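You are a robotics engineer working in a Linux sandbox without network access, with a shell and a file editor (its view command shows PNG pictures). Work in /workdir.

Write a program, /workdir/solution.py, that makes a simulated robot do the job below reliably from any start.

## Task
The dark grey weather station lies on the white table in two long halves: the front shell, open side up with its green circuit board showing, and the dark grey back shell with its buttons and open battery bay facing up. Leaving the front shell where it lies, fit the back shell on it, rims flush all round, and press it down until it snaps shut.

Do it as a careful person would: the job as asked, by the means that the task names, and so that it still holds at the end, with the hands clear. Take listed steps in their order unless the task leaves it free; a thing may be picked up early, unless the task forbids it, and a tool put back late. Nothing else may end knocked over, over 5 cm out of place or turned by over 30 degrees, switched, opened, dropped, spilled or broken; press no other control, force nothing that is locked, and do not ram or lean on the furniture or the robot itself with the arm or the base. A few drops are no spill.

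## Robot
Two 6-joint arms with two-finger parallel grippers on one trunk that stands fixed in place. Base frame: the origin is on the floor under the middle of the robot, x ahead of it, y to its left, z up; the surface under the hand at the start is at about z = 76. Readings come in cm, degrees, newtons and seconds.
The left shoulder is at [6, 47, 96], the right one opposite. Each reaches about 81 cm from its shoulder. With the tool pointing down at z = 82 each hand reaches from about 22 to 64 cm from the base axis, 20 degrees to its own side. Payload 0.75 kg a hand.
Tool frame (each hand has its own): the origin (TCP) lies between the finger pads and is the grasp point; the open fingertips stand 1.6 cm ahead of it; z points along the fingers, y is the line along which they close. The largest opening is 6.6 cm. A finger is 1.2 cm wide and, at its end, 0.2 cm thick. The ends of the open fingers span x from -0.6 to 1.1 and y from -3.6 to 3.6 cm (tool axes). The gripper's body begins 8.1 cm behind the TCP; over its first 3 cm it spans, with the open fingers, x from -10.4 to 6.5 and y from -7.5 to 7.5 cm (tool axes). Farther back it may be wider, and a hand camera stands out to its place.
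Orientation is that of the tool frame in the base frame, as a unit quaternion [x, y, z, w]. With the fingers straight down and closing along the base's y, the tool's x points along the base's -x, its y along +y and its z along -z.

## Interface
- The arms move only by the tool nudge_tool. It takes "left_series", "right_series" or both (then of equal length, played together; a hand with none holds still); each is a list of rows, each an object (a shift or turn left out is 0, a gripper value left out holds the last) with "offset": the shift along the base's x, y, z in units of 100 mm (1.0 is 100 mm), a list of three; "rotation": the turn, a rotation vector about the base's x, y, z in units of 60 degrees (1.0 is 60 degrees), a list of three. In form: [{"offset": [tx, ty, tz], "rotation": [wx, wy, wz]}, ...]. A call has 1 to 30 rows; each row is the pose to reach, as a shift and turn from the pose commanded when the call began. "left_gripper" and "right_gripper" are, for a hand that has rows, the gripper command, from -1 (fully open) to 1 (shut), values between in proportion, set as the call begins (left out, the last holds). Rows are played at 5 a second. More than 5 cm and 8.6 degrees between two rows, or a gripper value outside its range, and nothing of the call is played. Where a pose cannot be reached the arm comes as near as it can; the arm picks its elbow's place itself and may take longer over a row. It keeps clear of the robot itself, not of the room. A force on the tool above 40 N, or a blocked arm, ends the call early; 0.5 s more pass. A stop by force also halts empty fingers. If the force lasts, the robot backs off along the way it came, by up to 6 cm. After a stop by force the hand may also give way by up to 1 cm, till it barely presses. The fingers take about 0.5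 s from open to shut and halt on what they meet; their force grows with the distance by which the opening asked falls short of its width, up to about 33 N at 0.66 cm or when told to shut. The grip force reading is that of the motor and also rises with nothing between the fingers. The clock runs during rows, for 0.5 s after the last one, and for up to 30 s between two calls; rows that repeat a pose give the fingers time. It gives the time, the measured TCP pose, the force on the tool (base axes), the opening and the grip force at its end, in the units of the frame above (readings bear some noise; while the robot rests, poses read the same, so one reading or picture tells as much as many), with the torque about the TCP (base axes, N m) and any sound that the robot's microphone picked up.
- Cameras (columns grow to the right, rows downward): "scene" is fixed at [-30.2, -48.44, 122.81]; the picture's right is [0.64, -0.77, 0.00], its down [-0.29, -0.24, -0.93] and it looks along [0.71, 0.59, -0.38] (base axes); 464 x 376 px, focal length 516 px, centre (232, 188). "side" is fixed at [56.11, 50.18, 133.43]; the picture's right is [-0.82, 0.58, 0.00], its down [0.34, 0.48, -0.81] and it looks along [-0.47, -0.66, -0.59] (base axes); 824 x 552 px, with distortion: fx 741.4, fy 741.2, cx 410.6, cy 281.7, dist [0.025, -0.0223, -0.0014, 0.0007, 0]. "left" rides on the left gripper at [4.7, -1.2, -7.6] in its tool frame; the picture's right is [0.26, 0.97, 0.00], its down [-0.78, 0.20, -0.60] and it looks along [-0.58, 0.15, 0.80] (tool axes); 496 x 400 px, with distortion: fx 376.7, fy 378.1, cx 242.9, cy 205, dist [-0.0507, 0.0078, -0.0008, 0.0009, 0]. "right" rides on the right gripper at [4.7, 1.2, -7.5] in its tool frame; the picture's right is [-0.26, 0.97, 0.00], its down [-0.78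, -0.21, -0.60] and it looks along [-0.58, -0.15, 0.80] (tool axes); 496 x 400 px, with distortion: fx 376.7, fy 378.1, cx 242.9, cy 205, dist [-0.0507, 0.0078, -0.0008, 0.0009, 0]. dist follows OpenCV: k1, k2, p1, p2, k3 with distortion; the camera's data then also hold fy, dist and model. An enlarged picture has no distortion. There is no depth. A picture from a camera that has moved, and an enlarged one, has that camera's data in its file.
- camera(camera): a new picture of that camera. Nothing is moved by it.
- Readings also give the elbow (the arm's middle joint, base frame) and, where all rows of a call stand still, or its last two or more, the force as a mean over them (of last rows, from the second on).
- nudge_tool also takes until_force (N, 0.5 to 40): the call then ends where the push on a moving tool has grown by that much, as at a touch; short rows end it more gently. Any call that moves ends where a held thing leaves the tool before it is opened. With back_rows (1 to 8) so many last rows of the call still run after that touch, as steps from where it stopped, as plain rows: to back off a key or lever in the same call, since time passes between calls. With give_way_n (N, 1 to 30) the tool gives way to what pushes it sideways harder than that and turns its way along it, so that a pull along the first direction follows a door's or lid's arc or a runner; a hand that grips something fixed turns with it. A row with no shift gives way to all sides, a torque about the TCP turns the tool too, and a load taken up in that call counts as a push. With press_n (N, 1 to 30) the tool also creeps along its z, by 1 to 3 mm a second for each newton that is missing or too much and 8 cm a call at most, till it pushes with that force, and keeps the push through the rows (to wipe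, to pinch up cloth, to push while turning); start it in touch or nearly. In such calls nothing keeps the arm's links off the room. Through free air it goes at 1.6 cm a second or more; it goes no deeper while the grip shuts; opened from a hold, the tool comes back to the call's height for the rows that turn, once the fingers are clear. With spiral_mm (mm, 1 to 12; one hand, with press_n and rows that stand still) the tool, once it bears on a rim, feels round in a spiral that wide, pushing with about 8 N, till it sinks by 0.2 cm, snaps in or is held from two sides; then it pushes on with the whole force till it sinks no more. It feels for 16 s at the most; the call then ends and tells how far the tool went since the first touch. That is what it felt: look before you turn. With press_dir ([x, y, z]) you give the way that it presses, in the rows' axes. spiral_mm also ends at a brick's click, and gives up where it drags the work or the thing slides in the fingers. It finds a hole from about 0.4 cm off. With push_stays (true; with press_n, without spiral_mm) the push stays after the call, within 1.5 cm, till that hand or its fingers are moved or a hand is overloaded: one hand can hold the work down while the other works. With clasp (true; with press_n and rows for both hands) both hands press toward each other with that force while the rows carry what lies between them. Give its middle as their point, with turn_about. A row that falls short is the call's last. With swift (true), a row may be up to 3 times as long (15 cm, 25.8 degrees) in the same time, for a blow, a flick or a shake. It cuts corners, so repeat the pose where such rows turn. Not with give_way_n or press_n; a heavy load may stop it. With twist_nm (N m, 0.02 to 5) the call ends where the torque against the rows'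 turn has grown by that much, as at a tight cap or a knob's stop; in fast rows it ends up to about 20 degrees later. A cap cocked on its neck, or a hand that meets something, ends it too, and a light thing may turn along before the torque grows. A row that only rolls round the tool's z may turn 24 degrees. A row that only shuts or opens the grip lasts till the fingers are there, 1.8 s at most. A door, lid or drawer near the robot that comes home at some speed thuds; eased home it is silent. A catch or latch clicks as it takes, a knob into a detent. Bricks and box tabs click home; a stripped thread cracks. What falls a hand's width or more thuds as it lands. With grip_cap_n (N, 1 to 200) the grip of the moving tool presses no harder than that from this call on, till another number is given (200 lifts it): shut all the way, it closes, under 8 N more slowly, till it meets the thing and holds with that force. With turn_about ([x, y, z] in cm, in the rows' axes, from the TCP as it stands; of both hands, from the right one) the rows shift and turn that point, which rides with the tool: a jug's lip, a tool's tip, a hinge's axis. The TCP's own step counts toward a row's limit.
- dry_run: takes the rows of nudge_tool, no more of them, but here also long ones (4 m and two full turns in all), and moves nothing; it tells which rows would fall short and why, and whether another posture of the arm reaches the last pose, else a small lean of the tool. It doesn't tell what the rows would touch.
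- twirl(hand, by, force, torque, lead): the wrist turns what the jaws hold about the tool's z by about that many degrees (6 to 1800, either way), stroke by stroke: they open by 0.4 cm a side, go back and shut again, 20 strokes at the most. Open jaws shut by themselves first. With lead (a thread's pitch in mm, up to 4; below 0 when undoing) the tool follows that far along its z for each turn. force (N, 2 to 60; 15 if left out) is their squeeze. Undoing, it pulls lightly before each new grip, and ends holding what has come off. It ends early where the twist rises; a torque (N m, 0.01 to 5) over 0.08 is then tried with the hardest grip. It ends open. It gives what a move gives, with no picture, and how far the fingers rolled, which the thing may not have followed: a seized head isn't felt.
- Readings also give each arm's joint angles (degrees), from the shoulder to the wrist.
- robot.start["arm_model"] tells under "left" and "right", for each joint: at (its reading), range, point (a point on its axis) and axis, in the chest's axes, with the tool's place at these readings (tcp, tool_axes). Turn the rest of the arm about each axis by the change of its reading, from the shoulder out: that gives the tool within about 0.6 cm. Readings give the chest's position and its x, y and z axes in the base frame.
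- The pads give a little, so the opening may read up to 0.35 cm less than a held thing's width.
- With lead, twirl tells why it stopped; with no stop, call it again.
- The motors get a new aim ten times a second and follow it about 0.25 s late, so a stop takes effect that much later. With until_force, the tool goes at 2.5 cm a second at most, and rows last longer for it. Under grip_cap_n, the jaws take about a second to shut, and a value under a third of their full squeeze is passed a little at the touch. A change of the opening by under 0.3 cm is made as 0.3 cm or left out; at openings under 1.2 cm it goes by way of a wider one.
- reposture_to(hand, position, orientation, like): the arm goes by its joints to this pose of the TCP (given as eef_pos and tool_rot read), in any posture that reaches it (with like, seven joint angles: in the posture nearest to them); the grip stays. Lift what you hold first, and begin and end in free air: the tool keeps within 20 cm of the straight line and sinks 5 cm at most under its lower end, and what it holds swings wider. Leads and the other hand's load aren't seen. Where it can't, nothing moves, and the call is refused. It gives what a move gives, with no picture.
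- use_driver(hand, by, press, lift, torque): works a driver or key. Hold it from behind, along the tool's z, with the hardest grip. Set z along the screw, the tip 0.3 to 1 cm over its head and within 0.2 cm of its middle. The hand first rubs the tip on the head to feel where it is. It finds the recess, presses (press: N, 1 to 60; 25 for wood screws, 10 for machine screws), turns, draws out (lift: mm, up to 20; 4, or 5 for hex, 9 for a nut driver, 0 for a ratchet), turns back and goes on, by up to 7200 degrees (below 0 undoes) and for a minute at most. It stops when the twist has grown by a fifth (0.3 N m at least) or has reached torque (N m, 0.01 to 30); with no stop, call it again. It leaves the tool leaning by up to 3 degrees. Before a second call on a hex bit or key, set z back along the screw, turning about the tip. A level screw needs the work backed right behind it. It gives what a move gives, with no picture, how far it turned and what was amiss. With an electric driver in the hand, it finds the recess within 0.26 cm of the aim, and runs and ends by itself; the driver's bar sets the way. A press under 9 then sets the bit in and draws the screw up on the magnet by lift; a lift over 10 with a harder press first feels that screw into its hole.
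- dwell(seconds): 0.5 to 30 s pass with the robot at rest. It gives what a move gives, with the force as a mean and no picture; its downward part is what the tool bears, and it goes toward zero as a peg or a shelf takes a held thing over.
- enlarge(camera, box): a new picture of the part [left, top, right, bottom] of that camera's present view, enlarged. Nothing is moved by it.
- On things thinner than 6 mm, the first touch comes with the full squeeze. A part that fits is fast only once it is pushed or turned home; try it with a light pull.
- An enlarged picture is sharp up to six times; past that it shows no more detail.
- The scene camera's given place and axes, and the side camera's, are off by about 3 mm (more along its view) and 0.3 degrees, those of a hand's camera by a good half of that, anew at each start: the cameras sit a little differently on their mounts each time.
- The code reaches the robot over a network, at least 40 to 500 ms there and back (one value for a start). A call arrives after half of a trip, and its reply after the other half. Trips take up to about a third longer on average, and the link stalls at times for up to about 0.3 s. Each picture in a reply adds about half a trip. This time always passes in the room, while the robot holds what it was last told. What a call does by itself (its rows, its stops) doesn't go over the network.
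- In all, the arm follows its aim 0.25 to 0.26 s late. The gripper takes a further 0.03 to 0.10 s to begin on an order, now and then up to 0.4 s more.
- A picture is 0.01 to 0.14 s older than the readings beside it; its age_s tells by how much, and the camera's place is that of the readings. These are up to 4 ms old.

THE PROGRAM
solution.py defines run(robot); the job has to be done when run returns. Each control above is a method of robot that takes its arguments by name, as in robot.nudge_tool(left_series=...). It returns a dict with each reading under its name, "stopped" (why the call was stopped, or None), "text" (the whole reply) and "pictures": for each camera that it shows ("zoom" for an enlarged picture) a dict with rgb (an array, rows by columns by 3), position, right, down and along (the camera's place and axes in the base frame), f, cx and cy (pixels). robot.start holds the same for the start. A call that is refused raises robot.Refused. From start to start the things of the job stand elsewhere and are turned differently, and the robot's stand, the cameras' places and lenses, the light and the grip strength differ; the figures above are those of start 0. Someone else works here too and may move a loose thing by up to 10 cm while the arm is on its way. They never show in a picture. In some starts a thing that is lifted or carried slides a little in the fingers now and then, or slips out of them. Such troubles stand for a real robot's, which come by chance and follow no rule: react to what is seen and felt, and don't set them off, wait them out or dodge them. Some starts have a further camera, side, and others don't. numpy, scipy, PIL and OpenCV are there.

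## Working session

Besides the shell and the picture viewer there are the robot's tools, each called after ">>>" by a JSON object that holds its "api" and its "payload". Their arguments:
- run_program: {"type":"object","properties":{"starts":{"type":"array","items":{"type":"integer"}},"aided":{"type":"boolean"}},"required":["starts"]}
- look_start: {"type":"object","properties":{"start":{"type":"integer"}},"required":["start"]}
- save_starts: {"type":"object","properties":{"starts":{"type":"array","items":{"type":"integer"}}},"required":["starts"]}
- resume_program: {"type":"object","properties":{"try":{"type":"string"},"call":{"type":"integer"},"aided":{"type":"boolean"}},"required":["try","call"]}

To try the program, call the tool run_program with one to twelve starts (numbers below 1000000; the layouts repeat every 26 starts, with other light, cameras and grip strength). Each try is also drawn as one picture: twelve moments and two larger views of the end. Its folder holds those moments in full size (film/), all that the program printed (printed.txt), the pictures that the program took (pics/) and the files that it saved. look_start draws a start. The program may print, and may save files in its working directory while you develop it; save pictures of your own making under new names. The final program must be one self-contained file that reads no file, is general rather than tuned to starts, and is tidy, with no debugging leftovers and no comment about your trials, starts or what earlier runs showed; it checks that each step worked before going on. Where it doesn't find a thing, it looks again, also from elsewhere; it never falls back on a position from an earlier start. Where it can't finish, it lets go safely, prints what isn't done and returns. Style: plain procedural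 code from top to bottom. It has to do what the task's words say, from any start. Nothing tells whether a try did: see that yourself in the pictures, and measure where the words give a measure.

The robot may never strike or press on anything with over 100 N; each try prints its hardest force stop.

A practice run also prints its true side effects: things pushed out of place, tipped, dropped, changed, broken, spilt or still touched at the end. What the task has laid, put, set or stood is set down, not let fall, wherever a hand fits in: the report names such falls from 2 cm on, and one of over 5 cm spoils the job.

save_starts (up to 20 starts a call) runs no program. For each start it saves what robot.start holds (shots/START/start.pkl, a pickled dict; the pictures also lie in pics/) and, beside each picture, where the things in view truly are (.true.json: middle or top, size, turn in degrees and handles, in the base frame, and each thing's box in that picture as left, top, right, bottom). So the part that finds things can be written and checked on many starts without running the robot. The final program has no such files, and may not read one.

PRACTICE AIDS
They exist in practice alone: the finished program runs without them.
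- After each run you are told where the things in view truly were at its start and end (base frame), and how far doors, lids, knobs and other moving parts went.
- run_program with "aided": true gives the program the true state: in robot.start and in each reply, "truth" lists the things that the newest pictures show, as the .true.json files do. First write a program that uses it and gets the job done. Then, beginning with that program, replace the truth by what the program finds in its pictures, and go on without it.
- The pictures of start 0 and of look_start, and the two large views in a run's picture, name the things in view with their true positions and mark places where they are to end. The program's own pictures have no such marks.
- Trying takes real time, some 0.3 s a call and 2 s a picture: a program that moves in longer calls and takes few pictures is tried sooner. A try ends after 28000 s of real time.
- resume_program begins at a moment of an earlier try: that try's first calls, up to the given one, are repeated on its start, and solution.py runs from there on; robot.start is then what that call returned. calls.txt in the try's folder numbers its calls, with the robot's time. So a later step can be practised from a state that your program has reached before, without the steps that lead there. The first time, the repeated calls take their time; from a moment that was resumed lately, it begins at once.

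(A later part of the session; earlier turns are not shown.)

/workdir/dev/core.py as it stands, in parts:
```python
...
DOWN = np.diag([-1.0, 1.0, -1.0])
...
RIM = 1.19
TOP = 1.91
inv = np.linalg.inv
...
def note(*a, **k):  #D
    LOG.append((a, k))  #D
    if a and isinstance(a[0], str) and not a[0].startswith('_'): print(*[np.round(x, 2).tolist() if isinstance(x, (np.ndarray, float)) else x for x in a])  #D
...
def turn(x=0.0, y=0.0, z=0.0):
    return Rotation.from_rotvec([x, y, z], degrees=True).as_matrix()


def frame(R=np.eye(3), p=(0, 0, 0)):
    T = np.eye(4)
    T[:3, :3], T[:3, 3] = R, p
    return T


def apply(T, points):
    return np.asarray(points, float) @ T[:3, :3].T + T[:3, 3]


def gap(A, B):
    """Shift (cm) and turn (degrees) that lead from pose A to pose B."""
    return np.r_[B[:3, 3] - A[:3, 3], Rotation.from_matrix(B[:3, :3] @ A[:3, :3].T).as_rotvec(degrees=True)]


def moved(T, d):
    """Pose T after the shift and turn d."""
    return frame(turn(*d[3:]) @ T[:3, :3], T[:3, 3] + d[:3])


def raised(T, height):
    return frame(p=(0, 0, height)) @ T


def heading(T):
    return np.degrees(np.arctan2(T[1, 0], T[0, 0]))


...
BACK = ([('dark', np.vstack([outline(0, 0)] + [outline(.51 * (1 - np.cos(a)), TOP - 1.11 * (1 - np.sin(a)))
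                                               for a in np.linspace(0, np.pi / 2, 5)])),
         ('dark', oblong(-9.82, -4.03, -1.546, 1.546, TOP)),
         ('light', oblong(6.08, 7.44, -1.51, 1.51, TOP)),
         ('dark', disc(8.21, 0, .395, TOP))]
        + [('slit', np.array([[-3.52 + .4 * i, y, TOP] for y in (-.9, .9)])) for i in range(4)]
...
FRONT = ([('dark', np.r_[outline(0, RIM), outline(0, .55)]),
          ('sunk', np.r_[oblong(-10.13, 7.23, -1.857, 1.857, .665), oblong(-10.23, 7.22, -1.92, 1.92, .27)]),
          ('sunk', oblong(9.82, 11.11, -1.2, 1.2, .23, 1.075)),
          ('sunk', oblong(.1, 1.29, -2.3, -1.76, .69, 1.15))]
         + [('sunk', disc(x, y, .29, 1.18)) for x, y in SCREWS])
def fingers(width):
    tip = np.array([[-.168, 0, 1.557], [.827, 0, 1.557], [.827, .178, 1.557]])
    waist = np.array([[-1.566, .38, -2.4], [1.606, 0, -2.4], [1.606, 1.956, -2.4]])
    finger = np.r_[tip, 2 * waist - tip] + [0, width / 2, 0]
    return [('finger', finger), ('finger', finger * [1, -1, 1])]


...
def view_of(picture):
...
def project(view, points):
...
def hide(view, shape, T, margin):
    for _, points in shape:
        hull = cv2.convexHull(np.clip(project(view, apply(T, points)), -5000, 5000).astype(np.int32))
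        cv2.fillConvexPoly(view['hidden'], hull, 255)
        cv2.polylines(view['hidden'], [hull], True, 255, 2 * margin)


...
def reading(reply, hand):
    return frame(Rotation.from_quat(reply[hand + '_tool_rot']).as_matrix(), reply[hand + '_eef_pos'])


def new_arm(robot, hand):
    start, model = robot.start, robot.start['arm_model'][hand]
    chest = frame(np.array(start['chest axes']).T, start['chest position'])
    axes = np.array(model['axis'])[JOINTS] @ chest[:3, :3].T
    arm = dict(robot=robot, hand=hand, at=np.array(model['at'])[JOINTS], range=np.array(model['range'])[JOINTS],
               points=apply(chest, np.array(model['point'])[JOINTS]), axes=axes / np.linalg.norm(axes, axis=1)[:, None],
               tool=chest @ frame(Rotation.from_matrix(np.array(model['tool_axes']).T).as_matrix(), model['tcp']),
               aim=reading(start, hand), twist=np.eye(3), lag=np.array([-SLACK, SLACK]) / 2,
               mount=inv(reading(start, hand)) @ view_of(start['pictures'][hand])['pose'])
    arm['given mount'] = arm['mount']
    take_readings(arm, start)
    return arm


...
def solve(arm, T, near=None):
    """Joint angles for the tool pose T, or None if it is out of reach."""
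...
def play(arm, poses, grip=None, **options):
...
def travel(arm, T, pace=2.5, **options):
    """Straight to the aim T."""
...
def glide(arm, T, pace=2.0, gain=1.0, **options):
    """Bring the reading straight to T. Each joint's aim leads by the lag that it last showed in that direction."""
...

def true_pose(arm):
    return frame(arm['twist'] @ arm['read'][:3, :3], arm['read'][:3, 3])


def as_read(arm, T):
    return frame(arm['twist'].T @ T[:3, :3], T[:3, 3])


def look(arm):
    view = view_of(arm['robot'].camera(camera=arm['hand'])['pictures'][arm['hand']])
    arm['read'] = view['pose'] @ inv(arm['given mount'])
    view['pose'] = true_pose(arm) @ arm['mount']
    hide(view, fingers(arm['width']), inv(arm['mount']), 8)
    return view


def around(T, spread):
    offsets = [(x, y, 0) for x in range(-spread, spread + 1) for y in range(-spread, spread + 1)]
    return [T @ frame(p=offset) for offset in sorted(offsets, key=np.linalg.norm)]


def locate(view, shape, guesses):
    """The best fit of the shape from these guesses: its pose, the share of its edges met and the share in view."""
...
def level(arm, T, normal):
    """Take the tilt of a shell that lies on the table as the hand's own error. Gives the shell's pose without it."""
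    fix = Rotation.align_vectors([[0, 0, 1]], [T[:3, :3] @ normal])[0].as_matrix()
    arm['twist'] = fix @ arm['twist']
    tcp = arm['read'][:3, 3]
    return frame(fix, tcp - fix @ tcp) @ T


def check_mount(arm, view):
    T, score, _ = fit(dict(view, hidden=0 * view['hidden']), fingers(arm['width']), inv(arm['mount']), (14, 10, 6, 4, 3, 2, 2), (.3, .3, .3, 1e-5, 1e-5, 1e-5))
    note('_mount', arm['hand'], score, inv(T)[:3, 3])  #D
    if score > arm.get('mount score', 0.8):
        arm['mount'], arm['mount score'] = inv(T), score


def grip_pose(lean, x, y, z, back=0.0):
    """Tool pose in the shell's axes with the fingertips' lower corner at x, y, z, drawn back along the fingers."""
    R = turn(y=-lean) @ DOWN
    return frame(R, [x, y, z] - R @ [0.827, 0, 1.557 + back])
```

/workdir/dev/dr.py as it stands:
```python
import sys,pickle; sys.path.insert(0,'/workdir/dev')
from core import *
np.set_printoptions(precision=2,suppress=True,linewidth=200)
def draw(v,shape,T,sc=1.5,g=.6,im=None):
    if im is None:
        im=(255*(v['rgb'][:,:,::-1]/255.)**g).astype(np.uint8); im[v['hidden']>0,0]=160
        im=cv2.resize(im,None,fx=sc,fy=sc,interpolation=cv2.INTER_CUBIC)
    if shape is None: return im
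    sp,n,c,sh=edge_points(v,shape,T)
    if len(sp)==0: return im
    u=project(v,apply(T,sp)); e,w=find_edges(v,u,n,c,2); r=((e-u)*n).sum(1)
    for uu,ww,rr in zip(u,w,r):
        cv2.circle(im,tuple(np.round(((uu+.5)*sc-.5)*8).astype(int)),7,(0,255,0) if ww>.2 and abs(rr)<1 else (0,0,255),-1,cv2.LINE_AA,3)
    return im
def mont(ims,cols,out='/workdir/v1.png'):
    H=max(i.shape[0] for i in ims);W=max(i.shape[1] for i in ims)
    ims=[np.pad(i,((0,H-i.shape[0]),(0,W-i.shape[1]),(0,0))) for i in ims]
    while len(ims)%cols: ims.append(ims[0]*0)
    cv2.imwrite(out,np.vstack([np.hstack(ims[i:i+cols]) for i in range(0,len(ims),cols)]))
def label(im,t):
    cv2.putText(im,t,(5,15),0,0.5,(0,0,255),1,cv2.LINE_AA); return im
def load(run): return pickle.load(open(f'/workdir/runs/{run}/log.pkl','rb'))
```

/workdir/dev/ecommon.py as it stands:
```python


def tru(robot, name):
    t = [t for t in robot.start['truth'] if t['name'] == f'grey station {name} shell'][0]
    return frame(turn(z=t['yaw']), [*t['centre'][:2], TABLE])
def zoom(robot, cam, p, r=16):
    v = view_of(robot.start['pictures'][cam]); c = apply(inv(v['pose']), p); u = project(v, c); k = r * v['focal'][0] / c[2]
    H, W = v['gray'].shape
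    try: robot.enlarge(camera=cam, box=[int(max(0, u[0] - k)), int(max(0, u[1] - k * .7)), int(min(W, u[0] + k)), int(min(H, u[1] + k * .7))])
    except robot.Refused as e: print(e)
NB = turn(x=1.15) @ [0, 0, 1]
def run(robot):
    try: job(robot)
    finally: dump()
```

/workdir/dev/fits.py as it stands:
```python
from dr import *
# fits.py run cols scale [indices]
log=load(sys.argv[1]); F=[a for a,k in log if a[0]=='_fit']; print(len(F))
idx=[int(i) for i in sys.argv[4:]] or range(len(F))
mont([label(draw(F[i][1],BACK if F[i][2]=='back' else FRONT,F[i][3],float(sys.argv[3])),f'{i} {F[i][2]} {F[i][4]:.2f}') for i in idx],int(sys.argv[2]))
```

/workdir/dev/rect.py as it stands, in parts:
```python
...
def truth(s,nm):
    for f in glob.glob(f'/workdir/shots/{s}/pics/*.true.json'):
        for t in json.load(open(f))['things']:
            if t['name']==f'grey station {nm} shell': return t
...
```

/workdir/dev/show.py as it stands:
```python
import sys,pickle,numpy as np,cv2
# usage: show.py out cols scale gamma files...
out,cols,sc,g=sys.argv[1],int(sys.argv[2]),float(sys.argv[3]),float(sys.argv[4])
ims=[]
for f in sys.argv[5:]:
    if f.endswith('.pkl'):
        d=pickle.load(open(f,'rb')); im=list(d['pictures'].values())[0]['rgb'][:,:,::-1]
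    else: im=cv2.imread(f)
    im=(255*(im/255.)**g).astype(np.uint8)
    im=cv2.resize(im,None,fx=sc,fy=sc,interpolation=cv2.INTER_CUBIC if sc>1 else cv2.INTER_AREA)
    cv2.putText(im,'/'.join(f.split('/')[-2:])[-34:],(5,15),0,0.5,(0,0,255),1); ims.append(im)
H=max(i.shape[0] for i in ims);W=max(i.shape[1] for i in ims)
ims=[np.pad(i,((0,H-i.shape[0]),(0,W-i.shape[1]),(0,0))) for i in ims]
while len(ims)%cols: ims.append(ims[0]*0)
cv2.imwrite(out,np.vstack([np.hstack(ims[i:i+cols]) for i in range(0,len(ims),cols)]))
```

```bash
cd /workdir/dev; python - <<'EOF'
from dr import *
import glob,json
log=load('011_start4'); n=0
st=pickle.load(open('/workdir/shots/4/start.pkl','rb')); M=inv(reading(st,'left'))@view_of(st['pictures']['left'])['pose']
print(M)
fs=sorted(glob.glob('/workdir/runs/011_start4/pics/*_left.json'))[1:]
print(json.load(open(fs[0])))
for a,k in log:
    if a[0]=='_play': last=reading(a[4],'left')
    if a[0]=='_mount' and n<4: print(a)
    if a[0]=='_fit' and n<16:
        j=json.load(open(fs[n])); n+=1
        C=frame(np.array([j['right'],j['down'],j['along']]).T,j['position'])
        print(n-1,gap(last,C@inv(M)),(inv(last)@C)[:3,3],(a[1]['pose'])[:3,3]-C[:3,3])
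EOF
```

```text
[[ 0.26 -0.78 -0.58  4.84]
 [ 0.97  0.2   0.15 -1.17]
 [-0.   -0.6   0.8  -7.63]
 [ 0.    0.    0.    1.  ]]
{'position': [33.63, 36.49, 95.6], 'right': [0.9658, 0.2491, -0.0717], 'down': [0.2226, -0.6551, 0.722], 'along': [0.1329, -0.7132, -0.6882], 'f': 376.7, 'cx': 242.9, 'cy': 205.0, 'fy': 378.1, 'dist': [-0.0507, 0.0078, -0.0008, 0.0009, 0], 'model': 'radial', 'age_s': 0.053}
('_mount', 'left', np.float64(1.0), array([ 4.81, -1.39, -7.93]))
('_mount', 'left', np.float64(0.9271844660194175), array([ 4.81, -1.39, -7.93]))
0 [-0.23 -0.05  0.01 -0.07  0.12 -0.02] [ 4.8  -1.38 -7.62] [-0.21  0.03  0.3 ]
1 [-0.24 -0.1   0.05  0.02  0.13 -0.03] [ 4.73 -1.4  -7.63] [-0.25  0.35 -0.13]
2 [-0.22 -0.07  0.07  0.02  0.06  0.  ] [ 4.74 -1.38 -7.64] [-0.35  0.29 -0.05]
3 [-0.25 -0.06  0.07 -0.07 -0.01 -0.1 ] [ 4.77 -1.41 -7.65] [-0.35  0.3  -0.07]
4 [-0.23  0.01 -0.05  0.24  0.1  -0.18] [ 4.85 -1.37 -7.61] [-0.36  0.29 -0.06]
5 [-0.25 -0.07  0.06  0.04  0.1  -0.08] [ 4.75 -1.4  -7.64] [-0.37  0.27 -0.02]
6 [-0.26 -0.07  0.07 -0.03  0.09 -0.08] [ 4.75 -1.41 -7.65] [-0.36  0.28 -0.03]
7 [-0.23 -0.05  0.06 -0.12  0.15 -0.04] [ 4.79 -1.39 -7.64] [-0.36  0.28 -0.03]
8 [-0.23 -0.05  0.07  0.07  0.12 -0.03] [ 4.76 -1.39 -7.67] [-0.36  0.28 -0.03]
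9 [-0.23 -0.1   0.06  0.    0.05 -0.1 ] [ 4.73 -1.38 -7.63] [-0.36  0.28 -0.04]
10 [-0.26 -0.08  0.07  0.08  0.13 -0.08] [ 4.73 -1.41 -7.65] [-0.36  0.28 -0.03]
11 [-0.23 -0.09  0.05  0.02  0.07  0.03] [ 4.74 -1.4  -7.62] [-0.36  0.29 -0.03]
12 [-0.2  -0.15  0.27 -0.13 -0.11 -0.08] [ 4.6  -1.39 -7.77] [-0.36  0.29 -0.03]
13 [-0.25 -0.07  0.07 -0.1   0.14 -0.12] [ 4.76 -1.39 -7.64] [-0.37  0.28 -0.03]
14 [-0.26 -0.01 -0.01  0.02  0.09  0.05] [ 4.82 -1.42 -7.61] [-0.44  0.32  0.02]
15 [-0.24 -0.06 -0.01 -0.07  0.09 -0.03] [ 4.79 -1.39 -7.61] [-0.23  0.36  0.01]
```

```bash
cd /workdir/dev; python - <<'EOF'
from dr import *
import glob,json
st=pickle.load(open('/workdir/shots/4/start.pkl','rb'))
for r in ('005','010','011'):
    print(json.load(open(f'/workdir/runs/{r}_start4/pics/000_left.json'))['position'])
print(st['pictures']['left']['position'],st['left_eef_pos'],st['left_tool_rot'])
log=pickle.load(open('/workdir/runs/005_start4/log.pkl','rb'))
for e in log[1:]:
    if e[0]=='move' and e[1]=='left': last=reading(e[3],'left')
    if e[0]=='move' and e[1]=='right': lastr=reading(e[3],'right')
    if e[0]=='pic' and e[1]=='left': print((inv(last)@view_of(e[2])['pose'])[:3,3],end=' ')
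    if e[0]=='pic' and e[1]=='right': print('R',(inv(lastr)@view_of(e[2])['pose'])[:3,3],(inv(reading(st,'right'))@view_of(st['pictures']['right'])['pose'])[:3,3])
print()
for s in range(26):
    st=pickle.load(open(f'/workdir/shots/{s}/start.pkl','rb')); print(s,(inv(reading(st,'left'))@view_of(st['pictures']['left'])['pose'])[:3,3],end='; ')
print(open('/workdir/runs/011_start4/calls.txt').read()[:600])
EOF
```

```text
[27.78, 12.65, 108.88]
[27.78, 12.65, 108.88]
[27.78, 12.65, 108.88]
[ 27.78  12.65 108.88] [32.56, 13.87, 101.22] [0.001, 1.0, 0.004, -0.004]
R [ 4.77  1.32 -7.57] [ 4.78  1.21 -7.6 ]
[ 4.73 -1.4  -7.64] [ 4.73 -1.38 -7.65] [ 4.73 -1.42 -7.61] [ 4.7  -1.4  -7.64] [ 4.75 -1.4  -7.66] [ 4.74 -1.41 -7.62] [ 4.72 -1.4  -7.65] [ 4.72 -1.39 -7.66] [ 4.78 -1.41 -7.63] [ 4.75 -1.39 -7.63] [ 4.73 -1.41 -7.64] [ 4.72 -1.39 -7.64] [ 4.75 -1.43 -7.66] [ 4.76 -1.38 -7.64] [ 4.71 -1.4  -7.64] [ 4.82 -1.43 -7.6 ] [ 4.72 -1.37 -7.65] [ 4.72 -1.39 -7.63] [ 4.75 -1.43 -7.63] [ 4.71 -1.41 -7.64] [ 4.72 -1.39 -7.65] [ 4.73 -1.4  -7.64] [ 4.71 -1.4  -7.68] [ 4.73 -1.38 -7.65] [ 4.74 -1.41 -7.62] [ 4.72 -1.4  -7.62] [ 4.76 -1.42 -7.64] [ 4.76 -1.43 -7.67] [ 4.74 -1.41 -7.67] 
0 [ 4.66 -1.13 -7.59]; 1 [ 4.49 -1.25 -7.64]; 2 [ 4.69 -1.4  -7.63]; 3 [ 4.77 -1.44 -7.63]; 4 [ 4.84 -1.17 -7.63]; 5 [ 4.81 -1.41 -7.65]; 6 [ 4.9  -1.33 -7.64]; 7 [ 4.53 -1.3  -7.61]; 8 [ 4.62 -1.37 -7.64]; 9 [ 4.62 -1.44 -7.65]; 10 [ 4.68 -1.07 -7.65]; 11 [ 4.54 -1.22 -7.64]; 12 [ 4.82 -1.32 -7.61]; 13 [ 4.83 -1.32 -7.62]; 14 [ 4.84 -1.21 -7.61]; 15 [ 4.89 -1.21 -7.62]; 16 [ 4.55 -1.15 -7.63]; 17 [ 4.9  -1.22 -7.6 ]; 18 [ 4.58 -1.18 -7.61]; 19 [ 4.7  -1.05 -7.64]; 20 [ 4.54 -1.13 -7.65]; 21 [ 4.58 -1.22 -7.62]; 22 [ 4.67 -1.08 -7.6 ]; 23 [ 4.81 -1.18 -7.61]; 24 [ 4.53 -1.17 -7.63]; 25 [ 4.61 -1.11 -7.62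]; 1 4.1 s nudge_tool
2 4.3 s camera
3 6.9 s nudge_tool
4 8.5 s nudge_tool
5 8.7 s camera
6 10.4 s nudge_tool
7 10.6 s camera
8 12.2 s nudge_tool
9 12.4 s camera
10 14.3 s nudge_tool
11 14.5 s camera
12 16.2 s nudge_tool
13 16.4 s camera
14 18.0 s nudge_tool
15 18.2 s camera
16 19.9 s nudge_tool
17 20.1 s camera
18 21.8 s nudge_tool
19 22.0 s camera
20 24.0 s nudge_tool
21 24.2 s camera
22 26.1 s nudge_tool
23 26.3 s camera
24 28.1 s nudge_tool
25 28.4 s camera
26 39.2 s dwell
27 39.4 s camera
28 39.8 s enlarge
29 42.3 s nudge_tool
30 44.7 s nudge_tool
31 46.6 s nudge_tool
32 46.8 s camera
33 49.
```

```bash
cd /workdir/dev; python - <<'EOF'
s=open('core.py').read()
a=s.index('def true_pose'); b=s.index('def around')
s=s[:a]+'''def true_pose(arm):
    return frame(arm['twist'] @ arm['read'][:3, :3], arm['read'][:3, 3] + arm['shift'])


def as_read(arm, T):
    return frame(arm['twist'].T @ T[:3, :3], T[:3, 3] - arm['shift'])


def look(arm):
    view = view_of(arm['robot'].camera(camera=arm['hand'])['pictures'][arm['hand']])
    hand = view['pose'] @ inv(arm['given mount'])
    arm['read'][:3, :3], arm['shift'] = hand[:3, :3], hand[:3, 3] - arm['read'][:3, 3]
    view['pose'] = true_pose(arm) @ arm['mount']
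    hide(view, fingers(arm['width']), inv(arm['mount']), 8)
    return view


'''+s[b:]
s=s.replace("twist=np.eye(3), lag","twist=np.eye(3), shift=np.zeros(3), lag")
s=s.replace("tcp = arm['read'][:3, 3]","tcp = true_pose(arm)[:3, 3]")
open('core.py','w').write(s)
EOF
cat > t10.py <<'EOF'
from dr import *
from rect import truth
def elbow(arm,T):
    q=solve(arm,T); return '  -' if q is None else f'{q[2]:3.0f}'
for s in range(26):
    class R: start=pickle.load(open(f'/workdir/shots/{s}/start.pkl','rb'))
    L=new_arm(R,'left')
    f,b=[frame(turn(z=t['yaw']),[*t['centre'][:2],76]) for t in (truth(s,'front'),truth(s,'back'))]; F=raised(f,3)
    print(f'{s:2d} F',f[:2,3],f'{heading(f):4.0f}','| +wall',*[elbow(L,F@grip_pose(l,-6.8,2.36,.35)) for l in (20,30,40,45)],'| -wall',*[elbow(L,F@grip_pose(l,-6.8,-2.36,.35)) for l in (10,20,30,40,45,50)],'| end',*[elbow(L,F@grip_pose(l,-10.8,0,.05)) for l in (10,20,30,40,45)])
EOF
python t10.py
```

```text
 0 F [ 33.2 -14.9]  -92 | +wall  49  64  74  78 | -wall  44  62  74  83  87  90 | end  57  71  81  89  92
 1 F [ 40.4 -14. ]  -99 | +wall   -  31  47  52 | -wall   -  41  56  65  69  72 | end  26  48  59  68  71
 2 F [ 35.7 -19.2]  -89 | +wall   -  40  56  62 | -wall   -  32  54  67  72  76 | end  21  50  65  75  79
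 3 F [ 36.7 -15.4]  -91 | +wall  34  53  65  69 | -wall  26  52  66  76  80  83 | end  46  62  73  82  85
 4 F [ 33.5 -14.3]  -89 | +wall  54  68  78  81 | -wall  48  64  76  86  90  93 | end  61  74  84  92  95
 5 F [ 34.6 -16.5]  -98 | +wall   -  46  59  63 | -wall   -  48  62  72  76  79 | end  40  57  68  77  80
 6 F [ 36.6 -14.9]  -91 | +wall  38  56  67  71 | -wall  32  54  68  78  82  85 | end  49  64  75  83  87
 7 F [ 36.7 -16.2]  -82 | +wall  40  59  71  75 | -wall   -  51  67  78  82  86 | end  48  65  77  86  90
 8 F [ 33.8 -16.5]  -92 | +wall  38  56  68  72 | -wall  31  54  68  78  82  85 | end  49  64  75  84  87
 9 F [ 35.6 -12.8]  -90 | +wall  54  67  76  80 | -wall  50  65  77  86  89  92 | end  61  74  83  91  94
10 F [ 35.8 -16.9]  -94 | +wall   -  46  59  64 | -wall   -  45  61  71  76  79 | end  37  56  68  77  81
11 F [ 41.1 -19. ] -100 | +wall   -   -   -   - | -wall   -   -   -  42  48  52 | end   -   -  30  46  51
12 F [ 34.8 -13.2]  -89 | +wall  55  68  78  82 | -wall  50  66  78  87  90  93 | end  62  75  85  93  96
13 F [ 36.6 -13.1]  -86 | +wall  53  67  77  81 | -wall  46  63  76  85  89  92 | end  60  73  83  92  95
14 F [ 43.  -10.9]  -91 | +wall  31  50  61  65 | -wall  32  53  66  75  78  81 | end  45  60  71  78  81
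15 F [ 36.9 -14.8]  -80 | +wall  49  65  76  80 | -wall  35  57  71  82  86  90 | end  55  70  82  91  94
16 F [ 39.6 -16.4]  -98 | +wall   -   -  41  47 | -wall   -  28  49  61  65  68 | end   -  40  55  64  68
17 F [ 36.7 -14.6]  -94 | +wall  35  53  65  69 | -wall  33  54  67  77  80  83 | end  47  62  73  81  84
18 F [ 33.2 -13.3]  -94 | +wall  55  67  77  80 | -wall  52  67  78  86  90  93 | end  62  74  84  91  94
19 F [ 35.4 -15.5]  -85 | +wall  46  62  73  78 | -wall  35  57  71  81  85  89 | end  53  68  80  89  92
20 F [ 36.7 -14.2]  -84 | +wall  49  64  75  79 | -wall  40  59  73  83  87  90 | end  56  70  81  90  94
21 F [ 37.  -18.3]  -99 | +wall   -   -  40  47 | -wall   -  22  47  60  64  68 | end   -  39  54  64  68
22 F [ 35.4 -14.7]  -84 | +wall  51  66  76  81 | -wall  41  60  74  84  88  91 | end  57  71  82  91  95
23 F [ 33.7 -14.8]  -92 | +wall  48  63  73  77 | -wall  44  61  73  83  86  90 | end  57  70  80  88  92
24 F [ 41.9 -11.4]  -83 | +wall  45  61  72  76 | -wall  38  58  71  81  85  88 | end  53  68  79  87  91
25 F [ 38.1 -15.1]  -89 | +wall  31  52  64  69 | -wall  20  50  65  75  79  83 | end  44  61  73  81  85
```

```bash
cd /workdir/dev; cat > e8.py <<'EOF'
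def job(robot):
    L = new_arm(robot, 'left'); Rr = new_arm(robot, 'right')
    check_mount(L, view_of(robot.start['pictures']['left']))
    back, front = tru(robot, 'back'), tru(robot, 'front'); lean = 25
    glide(Rr, front @ frame(turn(z=180) @ DOWN, [15.7, 0, 20]), pace=3)
    front, sc, sh = locate(look(Rr), FRONT, around(front, 3)); front = level(Rr, front, [0, 0, 1]); note('front', sc, sh, front[:3, 3], heading(front))
    def goto(G, spread, tol=None, pace=1, **kw):
        nonlocal back
        for i in range(5):
            glide(L, as_read(L, back @ G), pace=pace, **kw)
            v = look(L)
            if L['width'] > 6.4: check_mount(L, v)
            back, sc, sh = locate(v, BACK, around(back, spread)); back = level(L, back, NB)
            e = gap(G, inv(back) @ true_pose(L))
            if tol is None or (np.abs(e[:3]) < tol).all(): break
        note('  at', i, sc, e)
    goto(grip_pose(10, -14, 0, 0, 11), 3, pace=2.5)
    G = grip_pose(lean, -6.8, -2.36, .35); w = 3.4
    goto(raised(G, 4.5), 1); goto(raised(G, 2.2), 1, [.3, .2, .4], grip=1 - w / 3.3); goto(G, 1, [.3, .4, .1])
    play(L, [L['aim']] * 5, grip=1)
    T, sc, sh = locate(look(L), BACK, around(back, 1)); note('shut', L['width'], sc, gap(G, inv(T) @ true_pose(L)))
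    hold = inv(true_pose(L)) @ T
    glide(L, raised(L['read'], 3.2), pace=.7)
    T, sc, sh = locate(look(L), BACK, [true_pose(L) @ hold]); note('held', L['width'], sc, gap(G, inv(T) @ true_pose(L)), gap(back, T))
    hold = inv(true_pose(L)) @ T
    front, sc, sh = locate(look(Rr), FRONT, around(front, 1)); note('front', sc, sh, front[:3, 3], heading(front))
    goal = front.copy(); goal[2, 3] = back[2, 3] + 3
    glide(L, as_read(L, goal @ inv(hold)), pace=1.5)
    rel = frame(p=(0, 0, 3))
    def see(spread=0):
        nonlocal rel
        T, sc, sh = locate(look(Rr), BACK, around(front @ rel, spread)); rel = inv(front) @ T
        note('seen', sc, gap(frame(p=(0, 0, RIM)), rel), 'ends', apply(rel, [[-11.7, 0, 0], [11.7, 0, 0]])[:, 1:] - [0, RIM])
    def step(goal, pace=1):
        nonlocal rel
        glide(L, as_read(L, true_pose(L) @ hold @ inv(rel) @ goal @ inv(hold)), pace=pace); rel = goal
        see(1)
    see(3)
    step(frame(p=(0, 0, RIM + 1.2)))
    for i in range(10):
        step(frame(p=(0, 0, RIM + .6)))
        c = apply(rel, [[-11.7, 0, 0], [11.7, 0, 0]])
        if i > 1 and np.abs(c[:, 1]).max() < .07 and abs(rel[0, 3]) < .07: break
    step(frame(p=(0, 0, RIM - .1)), pace=.15)
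    zoom(robot, 'side', front[:3, 3], 14); zoom(robot, 'scene', front[:3, 3], 14)
    play(L, [L['aim']] * 5, grip=1 - w / 3.3); see()
    glide(L, raised(L['read'], 4), pace=1); see()
    glide(L, moved(L['read'], np.array([0, 15, 8, 0, 0, 0])), pace=3); see()
    zoom(robot, 'side', front[:3, 3], 14); zoom(robot, 'scene', front[:3, 3], 14)
    W = true_pose(Rr)
    P = front @ rel @ frame(turn(z=180) @ DOWN, [1, 0, TOP + 1.56])
    glide(Rr, as_read(Rr, raised(P, 4)), pace=2.5, grip=1); glide(Rr, as_read(Rr, raised(P, .3)), pace=1)
    for f in (8, 15, 25, 30):
        r = play(Rr, [Rr['aim']] * 15, press_n=f); note('press', f, Rr['read'][:3, 3], Rr['force'], [l for l in r['text'].split('\n') if 'left_' not in l and 'right_' not in l and 'chest' not in l and 'joints allow' not in l], [k for k in r if 'left' not in k and 'right' not in k])
    zoom(robot, 'side', front[:3, 3], 14); zoom(robot, 'scene', front[:3, 3], 14)
    travel(Rr, raised(Rr['aim'], 12)); glide(Rr, as_read(Rr, W), grip=-1); see(1)
EOF
cat core.py ecommon.py e8.py > ../solution.py
```

```text
(no output)
```

>>> {"api": "run_program", "payload": {"starts": [4], "aided": true}}

```text
start 4: the program ran to its end; ended at 74 s after 50 calls; force stops 1, the hardest at 40 N; side effects: station front was pushed out of place; picture: runs/012_start4/film.png
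truly, at the start (base frame, cm): grey station front shell middle [33.5, -14.3, 76.7], turned -89.0 degrees; grey station alarm button middle [33.2, 10.5, 77.8], slid to -0.0 (shut 0.0, open 0.1); grey station hour button middle [34.4, 10.5, 77.8], slid to -0.0 (shut 0.0, open 0.1); grey station unit button middle [35.6, 10.5, 77.8], slid to -0.0 (shut 0.0, open 0.1); grey station back shell middle [35.0, 15.0, 77.0], turned -90.0 degrees; grey station channel button middle [36.8, 10.5, 77.7], slid to -0.0 (shut 0.0, open 0.1); grey station second battery slot spring middle [34.3, 19.4, 77.0], slid to -0.0 (shut 0.0, open 0.2); grey station first battery slot spring middle [35.8, 24.3, 77.0], slid to -0.0 (shut 0.0, open 0.2); grey station talk button middle [33.6, -26.2, 76.8], slid to -0.0 (shut 0.0, open 0.1); cross-head screwdriver middle [53.0, 14.5, 76.9], turned -70.0 degrees; plastic pry tool middle [48.8, 0.9, 76.3], turned -94.0 degrees; circuit brush middle [48.8, -35.3, 76.9], turned 86.0 degrees; stand cord middle [56.6, -40.8, 76.5]; sensor channel switch middle [62.4, 27.4, 78.9], slid to 0.0 (shut 0.0, open 1.6); sensor send button middle [65.2, 24.1, 78.7], slid to -0.0 (shut 0.0, open 0.1); tester button middle [50.4, 43.4, 78.4], slid to -0.0 (shut 0.0, open 0.1)
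truly, at the end (base frame, cm): grey station front shell middle [34.6, -22.2, 76.7], turned -105.0 degrees; grey station first battery slot spring middle [34.7, -4.5, 77.9], slid to -0.0 (shut 0.0, open 0.2); grey station unit button middle [35.1, -18.3, 79.2], slid to -0.0 (shut 0.0, open 0.1); grey station channel button middle [36.3, -18.3, 79.3], slid to -0.0 (shut 0.0, open 0.1); grey station talk button middle [31.5, -33.7, 76.8], slid to -0.0 (shut 0.0, open 0.1); grey station hour button middle [33.9, -18.4, 79.1], slid to -0.0 (shut 0.0, open 0.1); grey station alarm button middle [32.7, -18.4, 79.0], slid to -0.0 (shut 0.0, open 0.1); grey station second battery slot spring middle [33.4, -9.5, 78.0], slid to -0.0 (shut 0.0, open 0.2); grey station back shell middle [34.3, -13.9, 78.2], turned -88.0 degrees; plastic pry tool middle [48.8, 0.9, 76.3], turned -94.0 degrees; circuit brush middle [48.8, -35.3, 76.9], turned 86.0 degrees; cross-head screwdriver middle [53.0, 14.5, 76.9], turned -70.0 degrees; stand cord middle [56.6, -40.8, 76.5]; screw tray middle [67.0, -38.5, 76.8], turned -95.0 degrees; weather station stand middle [67.8, 7.4, 78.9], turned -134.0 degrees; sensor send button middle [65.2, 24.1, 78.7], slid to -0.0 (shut 0.0, open 0.1)
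truly, parts that move: grey station alarm button slides from 0 (shut) to 1 (open) mm: -0 at the start, -0 to -0 on the way, -0 at the end; grey station hour button slides from 0 (shut) to 1 (open) mm: -0 at the start, -0 to -0 on the way, -0 at the end; grey station unit button slides from 0 (shut) to 1 (open) mm: -0 at the start, -0 to -0 on the way, -0 at the end; grey station channel button slides from 0 (shut) to 1 (open) mm: -0 at the start, -0 to -0 on the way, -0 at the end; grey station second battery slot spring slides from 0 (shut) to 2 (open) mm: -0 at the start, -0 to -0 on the way, -0 at the end; grey station first battery slot spring slides from 0 (shut) to 2 (open) mm: -0 at the start, -0 to -0 on the way, -0 at the end; grey station talk button slides from 0 (shut) to 1 (open) mm: -0 at the start, -0 to -0 on the way, -0 at the end; sensor channel switch slides from 0 (shut) to 16 (open) mm: 0 at the start, 0 to 0 on the way, 0 at the end
front 0.98 1.0 [33.44, -14.1, 75.77] -89.55
  at 0 0.96 [-0.15, -0.27, 0.89, -0.03, -3.34, -1.42]
  at 0 0.79 [-0.78, 0.38, 0.02, 0.25, 1.77, 1.43]
  at 0 0.78 [-0.0, 0.09, -0.21, 0.14, 0.23, -0.47]
  at 0 0.61 [-0.25, 0.02, 0.04, -0.77, 0.73, 0.99]
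shut 1.6 0.8 [-0.29, -0.05, 0.04, -0.98, 0.47, -0.54]
held 1.59 0.58 [-0.55, -0.05, -0.07, -0.52, -0.87, -1.57] [-0.49, 0.13, 2.4, 2.19, 1.72, 1.69]
front 0.99 1.0 [33.44, -14.11, 75.76] -89.57
seen 0.8 [-0.09, -0.01, 0.86, -0.61, 3.85, -0.85] ends [[0.17, 1.65], [-0.18, 0.08]]
seen 0.79 [0.1, -0.24, 0.35, -0.28, -0.24, 0.11] ends [[-0.26, 0.3], [-0.21, 0.4]]
seen 0.79 [-0.15, -0.28, 0.18, -0.18, 0.58, -0.18] ends [[-0.24, 0.3], [-0.31, 0.07]]
seen 0.8 [0.03, 0.18, 0.64, 0.31, -0.32, 0.12] ends [[0.15, 0.57], [0.2, 0.7]]
seen 0.81 [-0.05, 0.11, 0.64, 0.12, -0.04, 0.1] ends [[0.09, 0.63], [0.13, 0.65]]
seen 0.8 [-0.03, 0.01, 0.67, -0.03, 0.01, 0.04] ends [[0.01, 0.67], [0.02, 0.67]]
seen 0.8 [0.16, 0.3, 0.21, 0.3, -0.29, 0.59] ends [[0.18, 0.15], [0.42, 0.27]]
seen 0.8 [0.17, 0.26, -0.03, 3.57, -1.71, 0.45] ends [[0.18, -0.38], [0.34, 0.32]]
seen 0.83 [0.18, 0.26, -0.02, 3.59, -1.73, 0.45] ends [[0.18, -0.38], [0.34, 0.33]]
seen 0.83 [0.17, 0.26, -0.03, 3.54, -1.69, 0.44] ends [[0.18, -0.38], [0.34, 0.32]]
press 8 [33.67, -15.14, 80.87] [1.6, 2.4, 14.0] ['t: 59.1'] ['stopped', 'text', 't', 'chest position', 'chest axes', 'truth', 'pictures']
press 15 [33.76, -15.04, 80.88] [0.4, 0.3, 19.8] ['t: 62.8'] ['stopped', 'text', 't', 'chest position', 'chest axes', 'truth', 'pictures']
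press 25 [34.02, -14.75, 80.85] [-5.4, -4.5, 32.0] ['t: 66.5'] ['stopped', 'text', 't', 'chest position', 'chest axes', 'truth', 'pictures']
STOP right stopped in row 4 (right hand): the force on the tool passed its limit at 40 N (the readings are from after the stop); the commanded pose is now the measured one
press 30 [34.18, -14.68, 80.94] [-0.5, -1.0, -0.7] ['t: 68.0', 'stops so far: 1, the hardest at 40 N', 'stopped in row 4 (right hand): the force on the tool passed its limit at 40 N (the readings are from after the stop); the commanded pose is now the measured one'] ['stopped', 'text', 't', 'chest position', 'chest axes', 'stops so far', 'truth', 'pictures']
seen 0.83 [-0.44, 0.93, -0.01, 3.4, -1.75, 1.62] ends [[0.61, -0.37], [1.25, 0.36]]
```

```bash
cd /workdir/dev; python fits.py 012_start4 3 1.1 4 6 8 13 14 17; cd ..; ls runs/012_start4/pics/*zoom.png; python dev/show.py v2.png 2 1 0.6 $(ls runs/012_start4/pics/*zoom.png | head -4)
```

```text
19
runs/012_start4/pics/036_zoom.png
runs/012_start4/pics/037_zoom.png
runs/012_start4/pics/046_zoom.png
runs/012_start4/pics/047_zoom.png
runs/012_start4/pics/057_zoom.png
runs/012_start4/pics/058_zoom.png
```

View /workdir/v1.png

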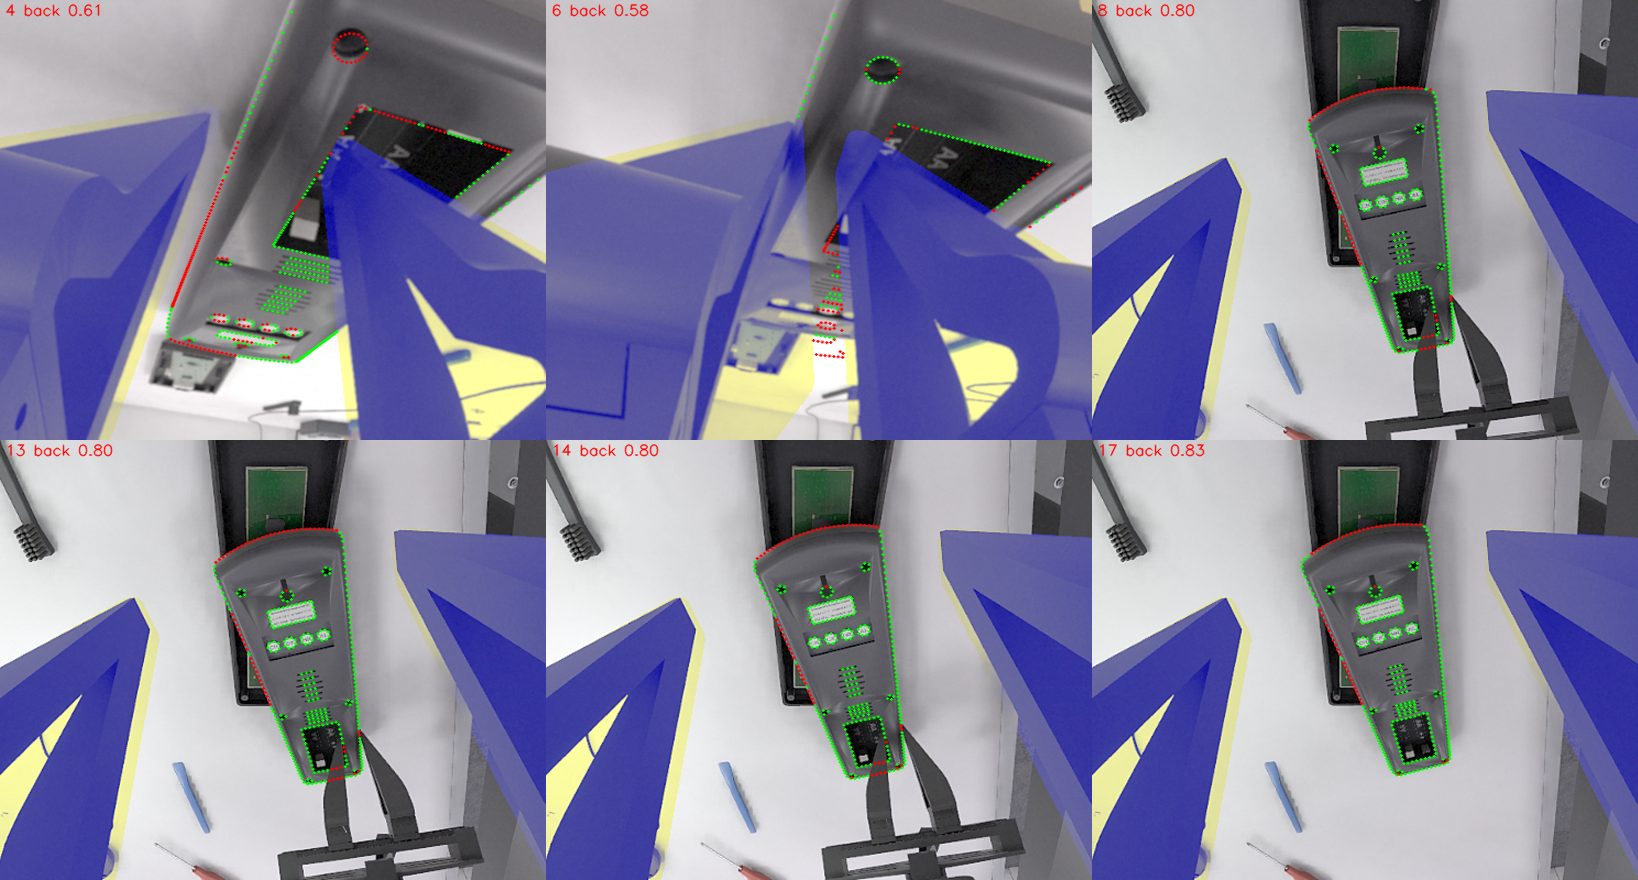

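View /workdir/v2.png

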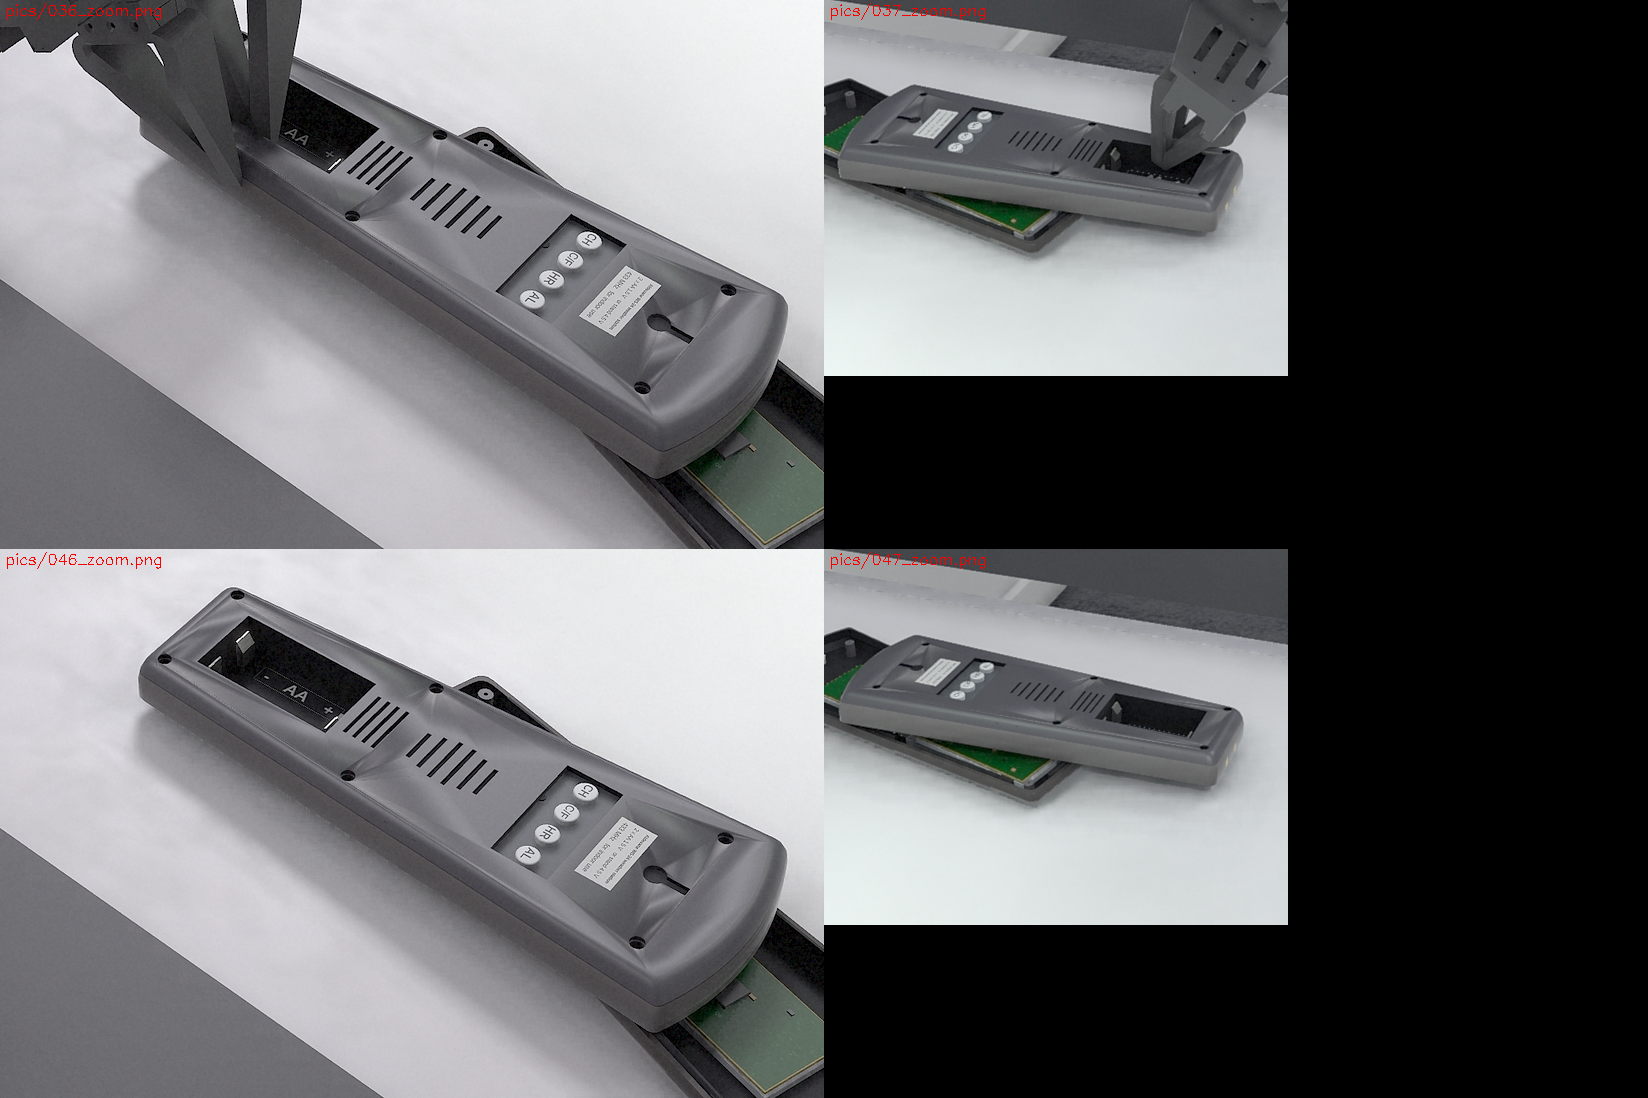

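```bash
cd /workdir/dev; cat > t11.py <<'EOF'
from dr import *
log=pickle.load(open('/workdir/runs/005_start4/log.pkl','rb')); st=log[0][1]
M=inv(reading(st,'left'))@view_of(st['pictures']['left'])['pose']; M[:3,3]=[4.81,-1.39,-7.93]
seq=[(view_of(st['pictures']['left']),6.6)]
for e in log[1:]:
    if e[0]=='move': w=e[3]['left_grip_width']
    elif e[1]=='left': seq.append((view_of(e[2]),w))
ims=[]
def mask(width):
    a=np.array([[-.168, 0, 1.557], [.827, 0, 1.557], [.827, .178, 1.557],[-1.566, .38, -2.4], [1.606, 0, -2.4], [1.606, 1.956, -2.4]])
    b=np.array([[-1.566, .38, -2.4], [1.606, .3, -2.4], [1.606, 1.956, -2.4],[-2.2,1.,-6],[2.1,1.,-6],[2.1,3.6,-6],[-2.2,3.6,-6]])
    return [('f',(p+[0,width/2,0])*[1,s,1]) for p in (a,b) for s in (1,-1)]
for v,w in [seq[0]]+seq[-4:]:
    im=draw(v,None,None,1.1,.45)
    for _,P in mask(w):
        u=cv2.convexHull(((project(v,apply(inv(M),P))+.5)*1.1).astype(np.int32)); cv2.polylines(im,[u],True,(0,0,255),1)
    ims.append(label(im,str(w)))
mont(ims,3)
EOF
python t11.py
```

```text
(no output)
```

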